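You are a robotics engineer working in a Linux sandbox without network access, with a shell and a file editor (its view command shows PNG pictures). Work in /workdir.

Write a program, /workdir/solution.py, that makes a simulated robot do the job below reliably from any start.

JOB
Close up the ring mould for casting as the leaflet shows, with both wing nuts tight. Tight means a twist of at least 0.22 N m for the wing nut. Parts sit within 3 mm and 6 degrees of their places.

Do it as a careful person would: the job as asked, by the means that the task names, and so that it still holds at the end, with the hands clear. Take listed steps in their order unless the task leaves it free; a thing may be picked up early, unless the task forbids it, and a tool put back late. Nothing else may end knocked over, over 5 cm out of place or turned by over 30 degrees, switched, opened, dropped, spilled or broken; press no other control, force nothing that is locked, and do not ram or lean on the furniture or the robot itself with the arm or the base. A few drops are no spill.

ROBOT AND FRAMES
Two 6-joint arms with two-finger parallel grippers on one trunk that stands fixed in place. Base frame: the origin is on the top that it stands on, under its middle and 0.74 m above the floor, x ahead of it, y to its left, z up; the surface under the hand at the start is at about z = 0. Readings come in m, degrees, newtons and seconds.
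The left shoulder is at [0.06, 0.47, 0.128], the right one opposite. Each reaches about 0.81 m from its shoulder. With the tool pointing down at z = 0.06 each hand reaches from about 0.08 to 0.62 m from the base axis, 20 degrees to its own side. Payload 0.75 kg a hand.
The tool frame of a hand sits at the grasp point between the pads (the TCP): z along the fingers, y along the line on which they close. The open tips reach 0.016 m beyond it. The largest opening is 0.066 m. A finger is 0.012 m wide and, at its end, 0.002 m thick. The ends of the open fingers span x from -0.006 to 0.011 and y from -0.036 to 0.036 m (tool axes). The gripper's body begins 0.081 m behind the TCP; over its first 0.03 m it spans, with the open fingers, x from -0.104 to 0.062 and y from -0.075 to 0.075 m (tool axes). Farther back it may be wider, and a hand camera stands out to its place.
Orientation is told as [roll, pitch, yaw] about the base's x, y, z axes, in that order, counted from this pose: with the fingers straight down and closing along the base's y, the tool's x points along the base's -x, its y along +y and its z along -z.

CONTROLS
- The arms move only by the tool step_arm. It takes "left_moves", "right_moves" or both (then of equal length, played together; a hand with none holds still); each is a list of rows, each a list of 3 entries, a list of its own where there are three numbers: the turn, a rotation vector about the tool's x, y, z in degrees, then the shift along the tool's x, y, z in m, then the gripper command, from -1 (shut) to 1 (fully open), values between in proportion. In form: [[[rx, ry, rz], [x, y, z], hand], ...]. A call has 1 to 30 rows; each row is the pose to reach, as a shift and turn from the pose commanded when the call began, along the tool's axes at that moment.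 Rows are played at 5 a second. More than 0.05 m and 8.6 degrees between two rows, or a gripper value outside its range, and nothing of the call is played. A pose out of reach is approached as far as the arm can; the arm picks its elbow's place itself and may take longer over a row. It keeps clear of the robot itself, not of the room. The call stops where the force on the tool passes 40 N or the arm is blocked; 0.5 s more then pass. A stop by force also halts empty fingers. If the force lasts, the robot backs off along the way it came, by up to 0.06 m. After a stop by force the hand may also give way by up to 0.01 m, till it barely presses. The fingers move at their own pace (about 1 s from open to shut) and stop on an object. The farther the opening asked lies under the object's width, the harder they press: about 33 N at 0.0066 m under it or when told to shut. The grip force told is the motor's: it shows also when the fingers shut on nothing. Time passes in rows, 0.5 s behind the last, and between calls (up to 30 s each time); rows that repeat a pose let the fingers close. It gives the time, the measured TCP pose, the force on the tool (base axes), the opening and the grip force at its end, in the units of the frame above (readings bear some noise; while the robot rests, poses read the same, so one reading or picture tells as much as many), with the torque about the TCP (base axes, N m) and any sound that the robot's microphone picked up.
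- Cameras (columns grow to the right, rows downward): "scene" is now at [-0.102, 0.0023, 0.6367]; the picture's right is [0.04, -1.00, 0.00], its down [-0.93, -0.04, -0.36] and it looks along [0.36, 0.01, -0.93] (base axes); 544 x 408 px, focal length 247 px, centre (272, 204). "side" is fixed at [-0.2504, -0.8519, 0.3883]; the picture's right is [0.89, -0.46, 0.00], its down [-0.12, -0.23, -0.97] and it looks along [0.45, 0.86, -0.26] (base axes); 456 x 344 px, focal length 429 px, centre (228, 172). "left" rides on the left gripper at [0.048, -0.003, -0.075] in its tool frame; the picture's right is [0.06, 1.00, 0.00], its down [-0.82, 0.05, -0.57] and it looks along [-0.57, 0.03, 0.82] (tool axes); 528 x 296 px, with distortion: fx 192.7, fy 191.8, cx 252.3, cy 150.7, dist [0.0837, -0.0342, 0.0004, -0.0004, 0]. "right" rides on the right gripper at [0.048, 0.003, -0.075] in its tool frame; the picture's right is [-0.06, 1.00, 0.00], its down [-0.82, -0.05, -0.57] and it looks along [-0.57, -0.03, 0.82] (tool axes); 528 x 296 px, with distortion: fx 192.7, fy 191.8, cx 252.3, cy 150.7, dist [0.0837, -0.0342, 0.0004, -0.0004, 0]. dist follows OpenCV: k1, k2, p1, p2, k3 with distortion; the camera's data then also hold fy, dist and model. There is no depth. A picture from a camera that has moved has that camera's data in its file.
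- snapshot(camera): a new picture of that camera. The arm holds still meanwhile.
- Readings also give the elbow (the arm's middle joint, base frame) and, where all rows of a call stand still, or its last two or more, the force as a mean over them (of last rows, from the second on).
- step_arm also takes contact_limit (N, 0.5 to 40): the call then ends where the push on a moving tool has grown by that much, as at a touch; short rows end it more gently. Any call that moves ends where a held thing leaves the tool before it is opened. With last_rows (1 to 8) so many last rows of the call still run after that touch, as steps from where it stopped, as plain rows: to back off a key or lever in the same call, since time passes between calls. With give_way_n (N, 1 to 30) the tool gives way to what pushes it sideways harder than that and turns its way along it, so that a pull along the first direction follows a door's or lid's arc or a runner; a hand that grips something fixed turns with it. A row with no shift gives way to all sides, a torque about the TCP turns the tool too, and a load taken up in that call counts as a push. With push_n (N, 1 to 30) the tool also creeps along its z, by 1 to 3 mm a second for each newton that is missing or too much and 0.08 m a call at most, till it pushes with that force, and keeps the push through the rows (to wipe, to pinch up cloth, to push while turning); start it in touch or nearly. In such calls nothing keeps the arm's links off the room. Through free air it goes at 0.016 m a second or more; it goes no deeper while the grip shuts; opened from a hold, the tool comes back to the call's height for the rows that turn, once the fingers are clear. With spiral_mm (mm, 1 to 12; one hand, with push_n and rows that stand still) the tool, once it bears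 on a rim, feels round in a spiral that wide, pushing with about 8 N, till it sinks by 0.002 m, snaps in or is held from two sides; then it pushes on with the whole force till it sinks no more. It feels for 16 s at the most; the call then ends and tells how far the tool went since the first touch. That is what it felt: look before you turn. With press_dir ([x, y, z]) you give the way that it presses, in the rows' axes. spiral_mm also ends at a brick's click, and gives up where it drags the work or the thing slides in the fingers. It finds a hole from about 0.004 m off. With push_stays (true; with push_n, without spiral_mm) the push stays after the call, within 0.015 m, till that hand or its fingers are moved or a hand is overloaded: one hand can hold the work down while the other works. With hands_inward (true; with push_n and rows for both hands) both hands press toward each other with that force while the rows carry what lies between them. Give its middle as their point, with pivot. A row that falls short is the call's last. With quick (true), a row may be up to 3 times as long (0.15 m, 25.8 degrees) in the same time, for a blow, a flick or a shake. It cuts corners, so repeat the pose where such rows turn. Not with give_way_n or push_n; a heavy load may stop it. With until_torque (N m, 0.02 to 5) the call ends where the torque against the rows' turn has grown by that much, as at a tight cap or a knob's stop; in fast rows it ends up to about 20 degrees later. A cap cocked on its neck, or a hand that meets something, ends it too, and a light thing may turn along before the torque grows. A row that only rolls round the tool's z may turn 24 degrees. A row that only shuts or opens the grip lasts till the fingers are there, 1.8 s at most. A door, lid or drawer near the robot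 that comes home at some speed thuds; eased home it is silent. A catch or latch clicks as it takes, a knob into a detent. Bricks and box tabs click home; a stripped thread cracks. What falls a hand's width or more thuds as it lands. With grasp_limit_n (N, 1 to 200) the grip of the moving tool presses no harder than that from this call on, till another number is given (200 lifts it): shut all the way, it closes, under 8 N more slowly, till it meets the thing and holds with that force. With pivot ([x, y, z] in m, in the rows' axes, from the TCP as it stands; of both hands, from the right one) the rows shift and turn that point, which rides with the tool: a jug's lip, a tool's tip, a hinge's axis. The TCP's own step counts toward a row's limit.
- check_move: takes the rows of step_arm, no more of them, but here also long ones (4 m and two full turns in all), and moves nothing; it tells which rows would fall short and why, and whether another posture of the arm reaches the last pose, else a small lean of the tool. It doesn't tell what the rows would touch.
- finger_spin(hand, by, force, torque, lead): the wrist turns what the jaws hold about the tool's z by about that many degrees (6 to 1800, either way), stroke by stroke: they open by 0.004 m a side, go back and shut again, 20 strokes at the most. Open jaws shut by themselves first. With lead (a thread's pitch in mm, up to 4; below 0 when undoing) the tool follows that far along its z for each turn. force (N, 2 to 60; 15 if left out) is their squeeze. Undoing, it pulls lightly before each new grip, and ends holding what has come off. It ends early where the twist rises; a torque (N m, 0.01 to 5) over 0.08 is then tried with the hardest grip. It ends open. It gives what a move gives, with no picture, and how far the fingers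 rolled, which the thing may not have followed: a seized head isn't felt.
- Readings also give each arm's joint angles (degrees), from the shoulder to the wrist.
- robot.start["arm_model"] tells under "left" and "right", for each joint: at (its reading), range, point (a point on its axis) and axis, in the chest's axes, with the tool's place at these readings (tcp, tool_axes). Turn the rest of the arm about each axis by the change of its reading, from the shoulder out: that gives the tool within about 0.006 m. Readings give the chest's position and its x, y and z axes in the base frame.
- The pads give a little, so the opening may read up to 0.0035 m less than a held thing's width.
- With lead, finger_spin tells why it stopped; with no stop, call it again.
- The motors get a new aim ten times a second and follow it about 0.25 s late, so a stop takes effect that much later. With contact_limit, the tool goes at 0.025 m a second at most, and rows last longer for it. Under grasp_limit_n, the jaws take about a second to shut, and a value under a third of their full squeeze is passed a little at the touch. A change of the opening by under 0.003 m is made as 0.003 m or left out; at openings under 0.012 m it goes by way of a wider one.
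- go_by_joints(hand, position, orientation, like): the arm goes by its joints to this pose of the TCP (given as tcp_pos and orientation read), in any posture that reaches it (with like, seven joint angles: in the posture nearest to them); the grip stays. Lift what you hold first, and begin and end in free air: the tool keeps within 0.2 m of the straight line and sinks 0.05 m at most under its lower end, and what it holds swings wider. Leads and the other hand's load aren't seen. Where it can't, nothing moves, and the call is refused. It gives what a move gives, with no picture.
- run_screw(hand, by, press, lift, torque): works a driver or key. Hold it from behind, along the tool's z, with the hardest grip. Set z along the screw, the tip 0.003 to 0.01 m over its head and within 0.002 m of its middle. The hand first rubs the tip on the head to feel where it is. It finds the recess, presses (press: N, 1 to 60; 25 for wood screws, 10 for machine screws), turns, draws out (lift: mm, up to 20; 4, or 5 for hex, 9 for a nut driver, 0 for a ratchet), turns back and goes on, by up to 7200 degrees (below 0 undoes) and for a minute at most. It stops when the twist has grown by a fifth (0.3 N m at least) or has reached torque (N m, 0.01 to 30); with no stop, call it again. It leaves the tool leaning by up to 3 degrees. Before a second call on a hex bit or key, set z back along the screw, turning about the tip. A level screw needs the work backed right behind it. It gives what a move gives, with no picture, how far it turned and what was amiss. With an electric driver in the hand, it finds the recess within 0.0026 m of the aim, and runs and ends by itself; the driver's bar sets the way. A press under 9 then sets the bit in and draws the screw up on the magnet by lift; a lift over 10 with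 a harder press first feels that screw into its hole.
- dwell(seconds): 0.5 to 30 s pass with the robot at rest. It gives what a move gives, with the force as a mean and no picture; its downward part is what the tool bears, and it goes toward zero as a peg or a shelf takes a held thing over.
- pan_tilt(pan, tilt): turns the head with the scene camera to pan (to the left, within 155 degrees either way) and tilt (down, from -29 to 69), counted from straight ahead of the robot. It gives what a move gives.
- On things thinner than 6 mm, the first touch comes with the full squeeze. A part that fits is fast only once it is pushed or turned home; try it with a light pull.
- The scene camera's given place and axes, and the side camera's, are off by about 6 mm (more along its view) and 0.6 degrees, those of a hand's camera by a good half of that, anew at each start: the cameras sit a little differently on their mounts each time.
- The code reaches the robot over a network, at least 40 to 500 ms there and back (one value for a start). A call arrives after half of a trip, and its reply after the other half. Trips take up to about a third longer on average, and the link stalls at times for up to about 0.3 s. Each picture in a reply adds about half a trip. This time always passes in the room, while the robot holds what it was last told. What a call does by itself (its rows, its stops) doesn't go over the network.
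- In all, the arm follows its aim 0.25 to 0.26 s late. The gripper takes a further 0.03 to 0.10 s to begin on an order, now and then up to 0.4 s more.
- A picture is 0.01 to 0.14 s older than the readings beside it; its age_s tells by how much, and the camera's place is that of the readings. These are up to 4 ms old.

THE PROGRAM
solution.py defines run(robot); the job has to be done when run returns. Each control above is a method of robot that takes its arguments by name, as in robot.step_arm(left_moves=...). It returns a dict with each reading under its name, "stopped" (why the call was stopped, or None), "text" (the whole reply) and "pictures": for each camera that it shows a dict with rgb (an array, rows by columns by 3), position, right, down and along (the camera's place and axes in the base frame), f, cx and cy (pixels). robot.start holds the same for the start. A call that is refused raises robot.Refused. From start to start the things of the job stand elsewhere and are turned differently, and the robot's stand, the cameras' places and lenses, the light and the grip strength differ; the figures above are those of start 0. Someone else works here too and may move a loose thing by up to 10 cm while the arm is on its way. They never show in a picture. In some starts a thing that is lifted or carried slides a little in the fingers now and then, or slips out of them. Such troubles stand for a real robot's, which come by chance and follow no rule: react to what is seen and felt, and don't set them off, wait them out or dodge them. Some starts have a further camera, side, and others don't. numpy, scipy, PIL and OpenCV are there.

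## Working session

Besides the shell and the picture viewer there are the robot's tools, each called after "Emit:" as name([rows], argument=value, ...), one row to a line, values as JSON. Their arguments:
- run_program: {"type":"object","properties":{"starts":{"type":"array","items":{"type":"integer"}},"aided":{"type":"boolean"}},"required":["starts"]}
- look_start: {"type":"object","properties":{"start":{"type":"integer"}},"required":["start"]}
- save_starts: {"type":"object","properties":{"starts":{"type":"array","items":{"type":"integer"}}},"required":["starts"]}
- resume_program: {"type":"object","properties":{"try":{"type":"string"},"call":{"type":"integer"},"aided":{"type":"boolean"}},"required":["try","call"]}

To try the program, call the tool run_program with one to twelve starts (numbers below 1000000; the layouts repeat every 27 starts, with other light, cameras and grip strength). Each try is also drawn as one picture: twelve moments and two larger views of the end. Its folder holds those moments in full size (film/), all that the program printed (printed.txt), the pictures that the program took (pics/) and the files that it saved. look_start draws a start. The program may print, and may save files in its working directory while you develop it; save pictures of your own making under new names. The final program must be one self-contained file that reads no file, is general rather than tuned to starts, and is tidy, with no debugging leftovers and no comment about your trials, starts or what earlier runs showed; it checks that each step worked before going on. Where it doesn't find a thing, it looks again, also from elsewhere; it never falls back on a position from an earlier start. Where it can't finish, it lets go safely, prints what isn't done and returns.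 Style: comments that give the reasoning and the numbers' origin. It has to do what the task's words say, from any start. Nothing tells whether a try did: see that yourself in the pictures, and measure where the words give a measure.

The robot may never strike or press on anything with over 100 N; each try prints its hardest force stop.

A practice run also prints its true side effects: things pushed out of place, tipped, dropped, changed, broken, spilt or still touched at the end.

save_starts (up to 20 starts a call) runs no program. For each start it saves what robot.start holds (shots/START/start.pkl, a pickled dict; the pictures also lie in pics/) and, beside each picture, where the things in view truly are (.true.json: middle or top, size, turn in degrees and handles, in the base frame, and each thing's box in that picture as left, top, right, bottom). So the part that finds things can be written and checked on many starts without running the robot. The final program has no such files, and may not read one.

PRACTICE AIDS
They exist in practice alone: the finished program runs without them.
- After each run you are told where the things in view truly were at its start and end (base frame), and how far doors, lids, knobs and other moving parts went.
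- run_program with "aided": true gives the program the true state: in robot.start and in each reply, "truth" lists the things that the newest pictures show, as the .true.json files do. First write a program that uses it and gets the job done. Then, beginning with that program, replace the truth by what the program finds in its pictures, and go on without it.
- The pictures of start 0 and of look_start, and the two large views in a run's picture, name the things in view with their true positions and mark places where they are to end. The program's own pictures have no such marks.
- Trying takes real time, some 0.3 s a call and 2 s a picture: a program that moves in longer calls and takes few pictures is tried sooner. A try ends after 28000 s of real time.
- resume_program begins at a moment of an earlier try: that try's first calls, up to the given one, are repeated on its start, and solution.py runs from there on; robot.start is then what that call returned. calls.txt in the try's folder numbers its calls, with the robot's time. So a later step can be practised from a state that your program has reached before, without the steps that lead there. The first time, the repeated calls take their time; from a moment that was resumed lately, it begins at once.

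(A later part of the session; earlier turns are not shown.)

```bash
cd /workdir && ls && wc -l src/* dev/*.py && cat src/00_head* src/10_geometry* src/20_parts*
```

```text
build.py
dev
lay.py
mont.py
pics
runs
shots
solution.py
src
start0
v
    11 src/00_head.py
   213 src/10_geometry.py
   153 src/20_parts.py
   197 src/30_view.py
    51 src/40_chain.py
    50 src/45_hand.py
   172 src/50_arm.py
    97 src/55_room.py
   151 src/60_finding.py
   188 src/70_bench.py
   202 src/80_job.py
    15 dev/bench0.py
    11 dev/ds.py
    24 dev/e0.py
    32 dev/e1.py
    15 dev/e2.py
    20 dev/e3.py
   100 dev/e4.py
    88 dev/e4b.py
    45 dev/e5.py
    40 dev/e6.py
    11 dev/e7.py
    20 dev/fg.py
   109 dev/geo.py
    31 dev/hooks.py
    24 dev/jl.py
    24 dev/kin.py
  1485 dev/lib.py
     4 dev/m1.py
    72 dev/rec.py
    22 dev/rig.py
    11 dev/t1.py
    15 dev/t10.py
    45 dev/t11.py
    12 dev/t12.py
     9 dev/t13.py
    12 dev/t14.py
     4 dev/t15.py
    23 dev/t16.py
    15 dev/t17.py
     7 dev/t18.py
    17 dev/t19.py
    46 dev/t2.py
     7 dev/t20.py
    19 dev/t21.py
     6 dev/t22.py
    17 dev/t23.py
    29 dev/t24.py
    29 dev/t25.py
    20 dev/t26.py
    24 dev/t27.py
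    17 dev/t28.py
    10 dev/t29.py
    32 dev/t3.py
    10 dev/t30.py
    17 dev/t31.py
    22 dev/t32.py
     7 dev/t33.py
    11 dev/t4.py
    15 dev/t5.py
    52 dev/t6.py
    14 dev/t7.py
    46 dev/t8.py
    29 dev/t9.py
    43 dev/tools.py
  4369 total
"""Close up the ring mould."""

import itertools
from typing import NamedTuple

import cv2
import numpy as np
from numpy.linalg import norm
from scipy.linalg import block_diag
from scipy.ndimage import distance_transform_edt, gaussian_filter1d
from scipy.spatial.transform import Rotation


# ---------------------------------------------------------------- rigid poses
# A pose is a 4 x 4 matrix. Lengths are in m; angles are in degrees unless they belong to a
# twist (rotation vector and shift, six numbers) or to a vector of joint angles.

MM = 1e-3
X, Y, Z = np.eye(3)
FINGERS_DOWN = np.diag([-1.0, 1.0, -1.0])  # the tool's axes at orientation [0, 0, 0]


def pose(place=(0, 0, 0), axes=None):
    out = np.eye(4)
    out[:3, 3] = place
    if axes is not None:
        out[:3, :3] = axes
    return out


def shift(x=0.0, y=0.0, z=0.0):
    return pose((x, y, z))


def turn(axis, degrees):
    return pose(axes=cv2.Rodrigues(np.asarray(axis, float) * np.radians(degrees))[0])


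def inverse(frame):
    return pose(-frame[:3, :3].T @ frame[:3, 3], frame[:3, :3].T)


def from_twist(twist):
    return pose(twist[3:], cv2.Rodrigues(np.array(twist[:3], float))[0])


def to_twist(frame):
    return np.r_[Rotation.from_matrix(frame[:3, :3]).as_rotvec(), frame[:3, 3]]


def adjoint(frame):
    """The matrix that carries a twist from this frame's axes and origin to its parent's."""
    axes = frame[:3, :3]
    return np.block([[axes, np.zeros((3, 3))], [np.cross(frame[:3, 3], axes.T).T, axes]])


def gap_between(start, end):
    """The turn and the shift that lead from one pose to another, in the base's axes."""
    return np.r_[Rotation.from_matrix(end[:3, :3] @ start[:3, :3].T).as_rotvec(), end[:3, 3] - start[:3, 3]]


def nudged(frame, twist):
    """The pose turned about its own origin and shifted, both in the base's axes."""
    return pose(frame[:3, 3] + twist[3:], from_twist(twist)[:3, :3] @ frame[:3, :3])


def carry(frame, points):
    return np.asarray(points, float) @ frame[:3, :3].T + frame[:3, 3]


def squared_up(axes):
    u, _, vt = np.linalg.svd(axes)
    return u @ vt


def hand_pose(place, yaw=0.0, pitch=0.0, roll=0.0):
    """A tool pose, leaning about its own y and x before it is yawed."""
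    return pose(place, Rotation.from_euler("xyz", [roll, pitch, yaw], degrees=True).as_matrix() @ FINGERS_DOWN)


def heading(frame):
    return np.degrees(np.arctan2(frame[1, 0], frame[0, 0]))


def angle_between(a, b):
    return np.degrees(np.arctan2(norm(np.cross(a, b)), np.dot(a, b)))


def wrapped(degrees, period=360.0):
    return (degrees + period / 2) % period - period / 2


def lattice(*axes):
    return np.stack(np.meshgrid(*axes, indexing="ij"), -1).reshape(-1, len(axes))


def around(reach, step):
    count = int(round(reach / step))
    return np.arange(-count, count + 1) * step


# ---------------------------------------------------------------- solids and their edges
# Every thing is a few boxes and cylinders. They tell which edges a camera can see, which pixels
# the thing covers and how far the hand is from it. An edge sample is a point and a direction.


def line(start, end, count, margin=0.08):
    start, end = np.asarray(start, float), np.asarray(end, float)
    along = np.linspace(margin, 1 - margin, count)[:, None]
    return np.c_[start + (end - start) * along, np.tile((end - start) / norm(end - start), (count, 1))]


def circle(x, y, z, radius, count=20):
    """Edge samples of a level circle, given in mm."""
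    a = np.arange(count) * 2 * np.pi / count
    return np.c_[(x + radius * np.cos(a)) * MM, (y + radius * np.sin(a)) * MM, np.full(count, z * MM),
                 -np.sin(a), np.cos(a), np.zeros(count)]


def rectangle(x, y, z, length, width, step=4.0):
    """Edge samples of a level rectangle, given in mm."""
    corners = np.array([(x + a * length / 2, y + b * width / 2, z) for a, b in ((-1, -1), (1, -1), (1, 1), (-1, 1))])
    return np.vstack([line(a * MM, b * MM, max(3, int(norm(b - a) / step)))
                      for a, b in zip(corners, np.roll(corners, -1, 0))])


def carry_edges(frame, edges):
    return np.c_[carry(frame, edges[:, :3]), edges[:, 3:] @ frame[:3, :3].T]


class Solid:
    """A box, or a cylinder along its z, by its middle's pose and its half sizes."""

    def __init__(self, frame, half, is_round):
        self.frame, self.half, self.is_round = frame, np.asarray(half, float), is_round

    def moved(self, frame):
        return Solid(frame @ self.frame, self.half, self.is_round)

    def local(self, points):
        return (points - self.frame[:3, 3]) @ self.frame[:3, :3]

    def distance(self, points):
        """Signed distance of points from the surface."""
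        p = np.abs(self.local(points))
        if self.is_round:
            out = np.stack([np.hypot(p[..., 0], p[..., 1]) - self.half[0], p[..., 2] - self.half[2]], -1)
        else:
            out = p - self.half
        return norm(np.maximum(out, 0), axis=-1) + np.minimum(out.max(-1), 0)

    def hides(self, points, eye, grow=-0.25 * MM):
        """Whether the solid, grown a little, lies between the eye and each point."""
        start = self.local(eye)
        way = self.local(points) - start
        way = np.where(np.abs(way) < 1e-9, 1e-9, way)
        half = self.half + grow
        low, high = (-half - start) / way, (half - start) / way
        enter, leave = np.minimum(low, high).max(1), np.maximum(low, high).min(1)
        if self.is_round:
            a, b = (way[:, :2] ** 2).sum(1), way[:, :2] @ start[:2]
            root = np.sqrt(np.maximum(b * b - a * (start[:2] @ start[:2] - half[0] ** 2), 0))
            enter, leave = np.maximum(enter, (-b - root) / a), np.minimum(leave, (-b + root) / a)
        return np.maximum(enter, 0) < np.minimum(leave, 1)

    def flanks(self, eye, count=6):
        """The upright edges: a box's four corners, or a cylinder's two outlines as the eye sees them."""
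        if self.is_round:
            x, y, _ = self.local(eye)
            spread = np.arccos(min(1.0, self.half[0] / max(np.hypot(x, y), 1e-9)))
            feet = [self.half[0] * np.array([np.cos(a), np.sin(a)]) for a in np.arctan2(y, x) + [-spread, spread]]
        else:
            feet = lattice([-1, 1], [-1, 1]) * self.half[:2]
        return carry_edges(self.frame, np.vstack([line([*f, -self.half[2]], [*f, self.half[2]], count, 0.15)
                                                  for f in feet]))


def block(x, y, length, width, bottom, top):
    """An upright box, given in mm."""
    return Solid(pose(np.array([x, y, (bottom + top) / 2]) * MM), np.array([length, width, top - bottom]) * MM / 2, False)


def rod(x, y, radius, bottom, top):
    """An upright cylinder, given in mm."""
    return Solid(pose(np.array([x, y, (bottom + top) / 2]) * MM), np.array([radius, radius, (top - bottom) / 2]) * MM, True)


def limb(start, end, radius):
    """A cylinder between two points, longer by its radius at either end."""
    way = (end - start) / norm(end - start)
    axes = Rotation.align_vectors([way], [Z])[0].as_matrix()
    return Solid(pose((start + end) / 2, axes), [radius, radius, norm(end - start) / 2 + radius], True)


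def skin(solids, step):
    """Points spread over the solids' surfaces."""
    clouds = []
    for solid in solids:
        points = lattice(*[np.linspace(-1, 1, int(2 * half / step) + 2) for half in solid.half])
        points = points[np.abs(points).max(1) == 1]
        if solid.is_round:
            points[:, :2] *= (np.abs(points[:, :2]).max(1) / np.maximum(np.hypot(*points[:, :2].T), 1e-9))[:, None]
        clouds.append(carry(solid.frame, points * solid.half))
    return np.vstack(clouds)


class Shape:
    """Solids, the sharp edges on them, and those solids whose flanks show as edges too."""

    def __init__(self, solids, edges, flanked=()):
        self.solids, self.edges, self.flanked = list(solids), np.vstack(edges), list(flanked)

    def moved(self, frame):
        return Shape([s.moved(frame) for s in self.solids], [carry_edges(frame, self.edges)],
                     [s.moved(frame) for s in self.flanked])

    def __add__(self, other):
        return Shape(self.solids + other.solids, [self.edges, other.edges], self.flanked + other.flanked)

    def seen_from(self, eye):
        edges = np.vstack([self.edges] + [s.flanks(eye) for s in self.flanked])
        for solid in self.solids:
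            edges = edges[~solid.hides(edges[:, :3], eye)]
        return edges


# ---------------------------------------------------------------- the parts
# Sizes in mm, measured from close pictures. A part's frame lies in the middle of its foot, z up.
# The mould's frame lies in the middle of the lower half's top face, y along its length.

MOULD_TOP = 24 * MM  # above the table
DOWEL_HOLES = [(37, 79), (-37, -79)]
POCKETS = [(x, y) for y in (35, -35) for x in (28, -28)]
STUDS = [(0, 79), (0, -79)]

LOWER_HALF = Shape(
    [block(0, 0, 106, 192, -24, -3), block(0, 0, 30, 250, -24, -12)] + [rod(x, y, 4, 0, 24.5) for x, y in STUDS],
    [rectangle(0, 0, 0, 106, 192, 5)] + [circle(x, y, 0, 4.9, 16) for x, y in DOWEL_HOLES]
    + [rectangle(x, y, -2.7, 16.5, 38.4) for x, y in POCKETS])

PAD = shift(2 * MM, 0, 13.5 * MM)  # the spot on the finger tips that grips, in the tool's frame


class Grip(NamedTuple):
    tool: np.ndarray  # in the part's frame
    width: float
    cost: float


def grips(height, width, leans, spin=0, cost=0.0):
    """Grips across the part at this height (mm), the hand leaning about the line on which it closes."""
    return [Grip(hand_pose((0, 0, height * MM), spin, lean) @ inverse(PAD), width * MM, cost + abs(lean) / 15)
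            for lean in leans]


class Rest:
    """A way in which a thing lies on the table, and how it then looks.

    Flanks of metal mirror the mat; only what faces up shows its own colour. So `face` holds points
    on the thing as seen from above, and `surround` points just beside it and in its bore.
    """

    def __init__(self, shape, frame, period, bore):
        self.frame = frame
        solids = [solid.moved(frame) for solid in shape.solids]
        self.size = 2 * np.abs(skin(solids, 0.01)[:, :2]).max()
        cell = max(0.5 * MM, self.size / 90)
        points = skin(solids, 0.6 * cell)
        middle = int(self.size / 2 / cell) + 12
        tops = np.zeros((2 * middle + 1,) * 2)
        np.maximum.at(tops, tuple((np.round(points[:, :2] / cell).astype(int) + middle).T), points[:, 2] + 1e-6)
        spots = lattice(*[(np.arange(len(tops)) - middle) * cell] * 2)
        covered = (tops > 0) & (norm(spots, axis=1) >= bore * MM).reshape(tops.shape)
        outside, nearest = distance_transform_edt(~covered, return_indices=True)
        spots = np.c_[spots, tops[tuple(nearest)].ravel()]
        low = spots[:, 2] < 0.07  # what is higher may be seen against the wall
        draw = np.random.default_rng(0).permutation
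        self.face = draw(spots[low & (distance_transform_edt(covered).ravel() > 2.2)])[:90]
        self.surround = draw(spots[low & ((outside > 2.5) & (outside < 7)).ravel()])[:90]
        self.step = min(4 * cell, 0.01)  # of the search
        self.yaws = np.arange(0, period, 12 if self.size < 0.1 else 6) if period else [0]


def tipped(axis, middle, height):
    """The pose of a part that has fallen over about this axis, by its middle's height before and after (mm)."""
    return shift(z=height * MM) @ turn(axis, 90) @ shift(z=-middle * MM)


class Kind:
    """A sort of thing: its shape and looks, the turns that leave it as it was, and the ways to grip it."""

    def __init__(self, name, count, tone, shape, height, period, two_ended=False, bore=0, fallen=(), ways=()):
        self.name, self.count, self.tone, self.shape, self.height = name, count, tone, shape, height * MM
        self.is_round = period == 0
        step = max(solid.half.max() for solid in shape.solids) / 4
        self.skin = skin(shape.solids, step)
        self.pith = skin([Solid(s.frame, np.maximum(s.half - 3 * MM, 0.5 * MM), s.is_round) for s in shape.solids], step)
        self.spins = np.array([turn(Z, angle) for angle in range(0, 360, period or 15)])
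        self.likes = np.vstack([self.spins, shift(z=self.height) @ turn(X, 180) @ self.spins]) if two_ended else self.spins
        self.rests = [Rest(shape, np.eye(4), period, bore)]
        self.rests += [Rest(shape, frame, 180 if two_ended else 360, 0) for frame in fallen]
        self.grips = sorted(ways, key=lambda grip: grip.cost)


LEANS = (0, -15, 15, -25, 25, -33, 33, -40, 40, -48, 48, -55, 55)
PIN = Kind("dowel pin", 2, "light",
           Shape([rod(0, 0, 5, 0.5, 31.5)], [circle(0, 0, z, 3.6, 20) for z in (0, 32)], [rod(0, 0, 5, 2, 30)]),
           32, 0, two_ended=True, fallen=[tipped(Y, 16, 5)], ways=grips(18, 10, LEANS))
CORE = Kind("slot core", 4, "warm",
            Shape([block(0, 0, 15, 37, 0.5, 28.5)], [rectangle(0, 0, z, 13.3, 35.2, 3) for z in (0, 29)],
                  [block(0, 0, 16, 38, 2, 27)]),
            29, 180, two_ended=True, fallen=[tipped(Y, 14.5, 8), tipped(X, 14.5, 19)],
            ways=grips(18, 16, LEANS, 90) + grips(18, 38, LEANS, 0, 1.5))
UPPER_HALF = Kind("upper half", 1, "light", Shape(
    [block(0, 0, 106, 192, 0, 13), rod(0, 0, 18, 0, 34)],
    [rectangle(0, 0, 13, 106, 192, 5), circle(0, 0, 34, 18), circle(0, 0, 34, 8.4)]
    + [circle(x, y, 13, 5.25, 12) for x, y in DOWEL_HOLES] + [circle(x, y, 13, 4.5, 12) for x, y in STUDS]
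    + [rectangle(x, y, 13, 16.8, 38.8) for x, y in POCKETS]),
    34, 180, ways=[grip for spin in (90, 0, 45, 135) for grip in grips(19, 36, [0], spin, abs(spin - 90) / 90)])
BUSH = Kind("pouring bush", 1, "dark",
            Shape([rod(0, 0, 16, 13, 40), rod(0, 0, 8, 0, 13)],
                  [circle(0, 0, 40, 16, 24), circle(0, 0, 40, 13.3, 24), circle(0, 0, 13, 16, 24), circle(0, 0, 0, 8, 12)],
                  [rod(0, 0, 16, 14, 40), rod(0, 0, 8, 0, 12)]),
            40, 0, fallen=[tipped(Y, 20, 16)], ways=grips(26, 32, LEANS))
WASHER = Kind("washer", 2, "dark",
              Shape([rod(0, 0, 12, 0, 5)], [circle(0, 0, z, r, n) for z in (0, 5) for r, n in ((12.1, 24), (4.5, 12))]),
              5, 0, two_ended=True, bore=5, ways=grips(3, 24, LEANS))
# Each wing is a round lobe on a web; the upper rim of the lobe shines.
WINGS = [shift(side * 14.2 * MM, 0, 14.7 * MM) @ turn(X, 90) for side in (1, -1)]
NUT = Kind("wing nut", 2, "light",
           Shape([rod(0, 0, 8, 0, 11), block(0, 0, 26, 3.8, 5, 11)] + [rod(0, 0, 6.3, -1.9, 1.9).moved(w) for w in WINGS],
                 [circle(0, 0, 11, 7.5), circle(0, 0, 11, 3.9, 12)]
                 + [carry_edges(w, circle(0, 0, z, 6.3, 24)[3:10]) for w in WINGS for z in (-1.9, 1.9)]),
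           21, 180, bore=3.5, ways=grips(5, 17, [0]))

# What has to stay where it is. The leaflet leans back on its stand.
HOLDER = Kind("dowel holder", 1, "warm", Shape([block(0, 0, 50, 170, 0, 16)], [rectangle(0, 0, 16, 50, 170)]), 16, 180)
INGOT = Kind("ingot", 2, "light", Shape([block(0, 0, 46, 176, 0, 32)], [rectangle(0, 0, 32, 38, 166)]), 32, 180)
SHEET = shift(-0.072) @ turn(Y, -62) @ shift(0.149)
LEAFLET = Kind("leaflet", 1, "light",
               Shape([block(0, 0, 298, 420, -6, 0).moved(SHEET)], [carry_edges(SHEET, rectangle(0, 0, 0, 298, 420, 12))]),
               265, 360)
LEAFLET.rests[0].yaws = around(45, 3)  # it faces the robot


PARTS = [UPPER_HALF, CORE, BUSH, NUT, WASHER, PIN]  # the large ones first
OTHERS = [LEAFLET, HOLDER, INGOT]


class Thing:
    """Something that has been seen: its pose, which of its kind's rests that is, and how sure (0 to 1) it is."""

    def __init__(self, kind, frame, rest=None, mark=1.0):
        self.kind, self.frame, self.rest, self.mark = kind, frame, rest or kind.rests[0], mark

    @property
    def solids(self):
        return [solid.moved(self.frame) for solid in self.kind.shape.solids]

    @property
    def middle(self):
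        return carry(self.frame, Z * self.kind.height / 2)

    @property
    def spot(self):
        """The frame on the table in which it has its rest."""
        return self.frame @ inverse(self.rest.frame)

    def overlaps(self, other):
        if norm(self.middle - other.middle) > (self.rest.size + other.rest.size) * 0.7:
            return False
        return any(solid.distance(carry(a.frame, a.kind.pith)).min() < 0
                   for a, b in ((self, other), (other, self)) for solid in b.solids)


def solids_of(things):
    return [solid for thing in things for solid in thing.solids]
```

```bash
cd /workdir && cat src/30_view* src/40_chain*
```

```text
# ---------------------------------------------------------------- pictures

TWIST_STEPS = [from_twist(row * 1e-5) for row in np.eye(6)]  # for numerical derivatives


class View:
    """A picture with its lens and the camera's pose (x right, y down, z along the view)."""

    def __init__(self, picture):
        self.rgb = picture["rgb"].astype(np.float32)
        self.height, self.width = self.rgb.shape[:2]
        self.camera = pose(picture["position"], squared_up(np.c_[picture["right"], picture["down"], picture["along"]]))
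        self.focal = np.array([picture["f"], picture.get("fy", picture["f"])])
        self.centre = np.array([picture["cx"], picture["cy"]])
        self.bend = np.array(picture.get("dist", np.zeros(5)), float)
        self.blind = np.zeros((self.height, self.width), np.float32)  # 1 where the robot is in the way
        self._evidence = {}

    def project(self, points):
        """Pixels of points in the camera's frame."""
        depth = np.maximum(points[..., 2], 1e-3)
        x, y = points[..., 0] / depth, points[..., 1] / depth
        r2 = np.minimum(x * x + y * y, 2.6)  # beyond the picture's corners the polynomial folds back
        k1, k2, p1, p2, _ = self.bend
        scale = 1 + k1 * r2 + k2 * r2 * r2
        return np.stack([x * scale + 2 * p1 * x * y + p2 * (r2 + 2 * x * x),
                         y * scale + 2 * p2 * x * y + p1 * (r2 + 2 * y * y)], -1) * self.focal + self.centre

    def pixels(self, points):
        """Pixels of points in the base frame."""
        return self.project(carry(inverse(self.camera), points))

    def on_level(self, pixels, height):
        """Where the rays of these pixels meet a level plane."""
        pixels = np.asarray(pixels, float).reshape(-1, 2)
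        rays = np.c_[(pixels - self.centre) / self.focal, np.ones(len(pixels))]
        for _ in range(10):
            rays[:, :2] += (pixels - self.project(rays)) / self.focal
        rays = rays @ self.camera[:3, :3].T
        return self.camera[:3, 3] + rays * ((height - self.camera[2, 3]) / rays[:, 2])[:, None]

    def sample(self, pixels, image=None):
        """Interpolated values at an array (rows, columns, 2) of pixels."""
        return cv2.remap(self.rgb if image is None else image, pixels.astype(np.float32), None, cv2.INTER_LINEAR,
                         borderMode=cv2.BORDER_REPLICATE)

    def shows(self, pixels):
        """Whether the pixels lie in the picture and off the robot."""
        u, v = np.round(np.clip(pixels, -1e4, 1e4)).astype(int).T
        inside = (u > 2) & (u < self.width - 3) & (v > 2) & (v < self.height - 3)
        return (inside & (self.blind[np.clip(v, 0, self.height - 1), np.clip(u, 0, self.width - 1)] < 0.5)).T

    def evidence(self, spread):
        """For eight directions, how clearly (0 to 1) such an edge passes within `spread` pixels."""
        if spread not in self._evidence:
            smooth = cv2.GaussianBlur(self.rgb, (0, 0), 0.8)
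            gx, gy = cv2.Sobel(smooth, -1, 1, 0) / 8, cv2.Sobel(smooth, -1, 0, 1) / 8
            xx, xy, yy = (gx * gx).sum(2), (gx * gy).sum(2), (gy * gy).sum(2)
            maps = []
            for a in np.arange(8) * np.pi / 8:
                c, s = np.cos(a), np.sin(a)
                across = np.sqrt(np.maximum(c * c * xx + 2 * c * s * xy + s * s * yy, 0))
                along = np.sqrt(np.maximum(s * s * xx - 2 * c * s * xy + c * c * yy, 0))
                # The grain gives about 1.5 grey levels a pixel; a faint true edge about 6.
                slope = np.maximum(across - 1.5 * along - 1.5, 0)
                strength = (slope / (slope + 6)).astype(np.float32)
                if spread:
                    disc = cv2.getStructuringElement(cv2.MORPH_ELLIPSE, (2 * spread + 1,) * 2)
                    strength = cv2.GaussianBlur(cv2.dilate(strength, disc), (0, 0), spread / 2)
                maps.append(strength)
            self._evidence[spread] = np.array(maps)
        return self._evidence[spread]

    def rate(self, frames, edges, spread=0, par=0.3):
        """How well the edges fit the picture at each of these poses in the camera's frame.

        Hidden samples count as `par`, which is taken off, so that they are neither gain nor loss.
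        """
        marks = []
        for chunk in np.array_split(np.asarray(frames), 1 + len(frames) * len(edges) // 300000):
            turned = chunk[:, :3, :3].transpose(0, 2, 1)
            points, ways = edges[:, :3] @ turned + chunk[:, None, :3, 3], edges[:, 3:] @ turned
            pixels = self.project(points)
            flat = ways[..., :2] * points[..., 2:] - points[..., :2] * ways[..., 2:]
            direction = np.round(np.arctan2(flat[..., 0], -flat[..., 1]) * 8 / np.pi).astype(int) % 8
            u = np.clip(np.round(pixels[..., 0]), 0, self.width - 1).astype(int)
            v = np.clip(np.round(pixels[..., 1]), 0, self.height - 1).astype(int)
            shown = self.shows(pixels) & (points[..., 2] > 0.02)
            marks.append(((self.evidence(spread)[direction, v, u] - par) * shown).mean(1))
        return np.concatenate(marks)

    def trace(self, frame, edges, reach):
        """Looks across each edge sample, up to `reach` pixels, for the nearest clear step in colour.

        Returns the samples' points that found one, the steps' pixels and the directions across.
        """
        points = carry(frame, edges[:, :3])
        pixels = self.project(points)
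        shown = self.shows(pixels) & (points[:, 2] > 0.02)
        edges, pixels = edges[shown], pixels[shown]
        if not len(edges):
            return np.zeros((0, 3)), np.zeros((0, 2)), np.zeros((0, 2))
        along = self.project(carry(frame, edges[:, :3] + 1e-4 * edges[:, 3:])) - pixels
        along /= norm(along, axis=1)[:, None] + 1e-12
        across = np.c_[along[:, 1], -along[:, 0]]
        steps = np.arange(-reach - 2, reach + 2.01, 0.5)
        path = pixels[:, None] + steps[None, :, None] * across[:, None]
        profile = sum(self.sample(path + k * along[:, None]) for k in (-1, 0, 1)) / 3
        slope = 2 * norm(gaussian_filter1d(profile, 1.4, axis=1, order=1, mode="nearest"), axis=2)
        middle = slope[:, 1:-1]
        is_peak = (middle >= slope[:, :-2]) & (middle > slope[:, 2:]) & (np.abs(steps[1:-1]) <= reach)
        merit = is_peak * np.sqrt(middle) * np.exp(-0.5 * (steps[1:-1] / reach) ** 2)
        rows, best = np.arange(len(edges)), merit.argmax(1) + 1
        before, top, after = slope[rows, best - 1], slope[rows, best], slope[rows, best + 1]
        offset = steps[best] + 0.25 * (before - after) / np.minimum(before - 2 * top + after, -1e-6)
        found = (merit.max(1) > 0) & (top > 4)
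        return edges[found, :3], (pixels + offset[:, None] * across)[found], across[found]


def leeway(tilt, spin, side, lift):
    """Covariance of a twist that may be off so far: about x and y, about z (degrees), along x and y, along z (mm)."""
    return np.diag(np.r_[np.radians([tilt, tilt, spin]), np.array([side, side, lift]) * MM] ** 2)


def refine(sights, start, prior, covariance, reaches=(4, 3, 2, 2)):
    """Fits a pose to the edges in one or more pictures, holding it near `prior` as firmly as `covariance` says.

    Each sight is (view, camera's pose, edge samples), the camera in the same frame as the pose.
    Returns the pose, the information that the pictures gave on it and the share of samples that agree.
    """
    frame, stiffness = start, np.linalg.inv(covariance)
    for reach in reaches:
        traced = [(view, inverse(camera), *view.trace(inverse(camera) @ frame, edges, reach))
                  for view, camera, edges in sights]

        def misses(trial):
            return np.concatenate([((view.project(carry(back @ trial, points)) - pixels) * across).sum(1)
                                   for view, back, points, pixels, across in traced])

        for _ in range(3):
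            miss = misses(frame)
            slopes = np.stack([(misses(frame @ step) - miss) / 1e-5 for step in TWIST_STEPS], 1)
            # A true edge lies within about half a pixel; Cauchy weights drop the others.
            weight = 4 / (1 + (miss / max(reach / 4, 0.4)) ** 2)
            information = slopes.T @ (slopes * weight[:, None])
            pull = slopes.T @ (weight * miss) + stiffness @ to_twist(inverse(prior) @ frame)
            frame = frame @ from_twist(-np.linalg.solve(information + stiffness, pull))
    shown = sum(view.shows(view.project(carry(inverse(camera) @ frame, edges[:, :3]))).sum()
                for view, camera, edges in sights)
    return frame, information, (np.abs(misses(frame)) < 0.7).sum() / max(shown, 12)


class Fit(NamedTuple):
    frame: np.ndarray
    information: np.ndarray
    share: float  # of the edge samples in view that lie on an edge of the picture
    mark: float  # see View.rate


def locate(view, camera, shape, prior, covariance, trials, spread=2, keep=3, hiders=()):
    """Finds a shape's pose in one picture: rates the trial poses, refines the best few and takes the best.

    `hiders` are other solids that may stand in the way, in the same frame as camera and poses.
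    """
    def edges_at(frame):
        edges = shape.seen_from(carry(inverse(frame), camera[:3, 3]))
        for solid in hiders:
            edges = edges[~solid.hides(carry(frame, edges[:, :3]), camera[:3, 3], 1.5 * MM)]
        return edges

    trials, back, fits = np.asarray(trials), inverse(camera), []
    probes = edges_at(prior)
    if len(probes) < 6:
        return Fit(prior, np.zeros((6, 6)), 0.0, -1.0)
    marks = view.rate(back @ trials, probes, spread)
    for _ in range(min(keep, len(trials))):
        best = trials[marks.argmax()]
        # The next trial has to differ from this one by some pixels.
        pixels = view.project(probes[::5, :3] @ (back @ trials)[:, :3, :3].transpose(0, 2, 1) + (back @ trials)[:, None, :3, 3])
        marks[norm(pixels - pixels[marks.argmax()], axis=2).mean(1) < 2 * spread] = -9
        edges = edges_at(best)
        if len(edges) >= 6:
            frame, information, share = refine([(view, camera, edges)], best, prior, covariance,
                                               (2 * spread, spread + 1, 2, 2))
            fits.append(Fit(frame, information, share, view.rate([back @ frame], edges)[0]))
    return max(fits, key=lambda fit: fit.mark, default=Fit(prior, np.zeros((6, 6)), 0.0, -1.0))


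def trials_near(frame, covariance, count):
    """Poses drawn round this one, as far off as the covariance of its twist allows."""
    twists = np.random.default_rng(0).multivariate_normal(np.zeros(6), covariance, count, method="eigh")
    steps = np.tile(np.eye(4), (count, 1, 1))
    steps[:, :3, :3], steps[:, :3, 3] = Rotation.from_rotvec(twists[:, :3]).as_matrix(), twists[:, 3:]
    steps[0] = np.eye(4)
    return frame @ steps


# ---------------------------------------------------------------- the arm's build


class Chain:
    """Six joints: azimuth, upper arm and elbow in one upright plane, then a wrist whose three axes meet.

    The angles are counted from the arm stretched out along x; the elbow is up and the wrist bends down.
    """

    AXES = np.array([Z, Y, Y, X, Y, X])
    TOOL = turn(Y, 90)  # from the last link, which points along its x, to the tool, which points along its z

    def __init__(self, model, chest):
        real = [0, 1, 3, 4, 5, 6]  # the model's third joint doesn't turn
        points = np.array(model["point"])[real] + chest
        tool = pose(np.add(model["tcp"], chest), squared_up(np.transpose(model["tool_axes"])))
        self.shoulder = points[1]
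        self.upper, self.fore, self.hand = norm(np.diff([*points[[1, 2, 4]], tool[:3, 3]], axis=0), axis=1)
        angles = self.solve(tool)
        axes = [link[:3, :3] @ axis for link, axis in zip(self.links(angles), self.AXES)]
        sense = np.sign((axes * np.array(model["axis"])[real]).sum(1))
        travel = np.radians(np.array(model["range"])[real] - np.array(model["at"])[real, None])
        self.low, self.high = np.sort(angles[:, None] + sense[:, None] * travel, axis=1).T
        self.low[[2, 4]] = np.radians(12)  # a straight elbow or wrist can't steer the tool

    def links(self, angles):
        """The frames of the six links, each at its joint, and of the tool."""
        frames = [pose(self.shoulder)]
        for axis, angle, length in zip(self.AXES, angles, (0, 0, self.upper, self.fore, 0, 0)):
            frames.append(frames[-1] @ from_twist(np.r_[axis * angle, length, 0, 0]))
        return frames[1:] + [frames[-1] @ shift(self.hand) @ self.TOOL]

    def tool(self, angles):
        return self.links(angles)[-1]

    def solve(self, tools):
        """The joint angles for a tool pose, or for an array of them; out of reach, the elbow is straight."""
        x, y, z = (tools[..., :3, 3] - self.hand * tools[..., :3, 2] - self.shoulder).T
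        span = np.sqrt(x * x + y * y + z * z)
        azimuth = np.arctan2(y, x)
        elbow = np.arccos(np.clip((span ** 2 - self.upper ** 2 - self.fore ** 2) / (2 * self.upper * self.fore), -1, 1))
        upper = -np.arcsin(z / span) - np.arctan2(self.fore * np.sin(elbow), self.upper + self.fore * np.cos(elbow))
        forearm = Rotation.from_euler("ZY", np.stack([azimuth, upper + elbow], -1))
        wrist = forearm.inv() * Rotation.from_matrix(tools[..., :3, :3] @ self.TOOL[:3, :3].T)
        return np.concatenate([np.stack([azimuth, upper, elbow], -1), wrist.as_euler("XYX")], -1)

    def room(self, angles):
        """How many degrees the joint nearest to its limit has left."""
        return np.degrees(np.minimum(angles - self.low, self.high - angles).min(-1))
```

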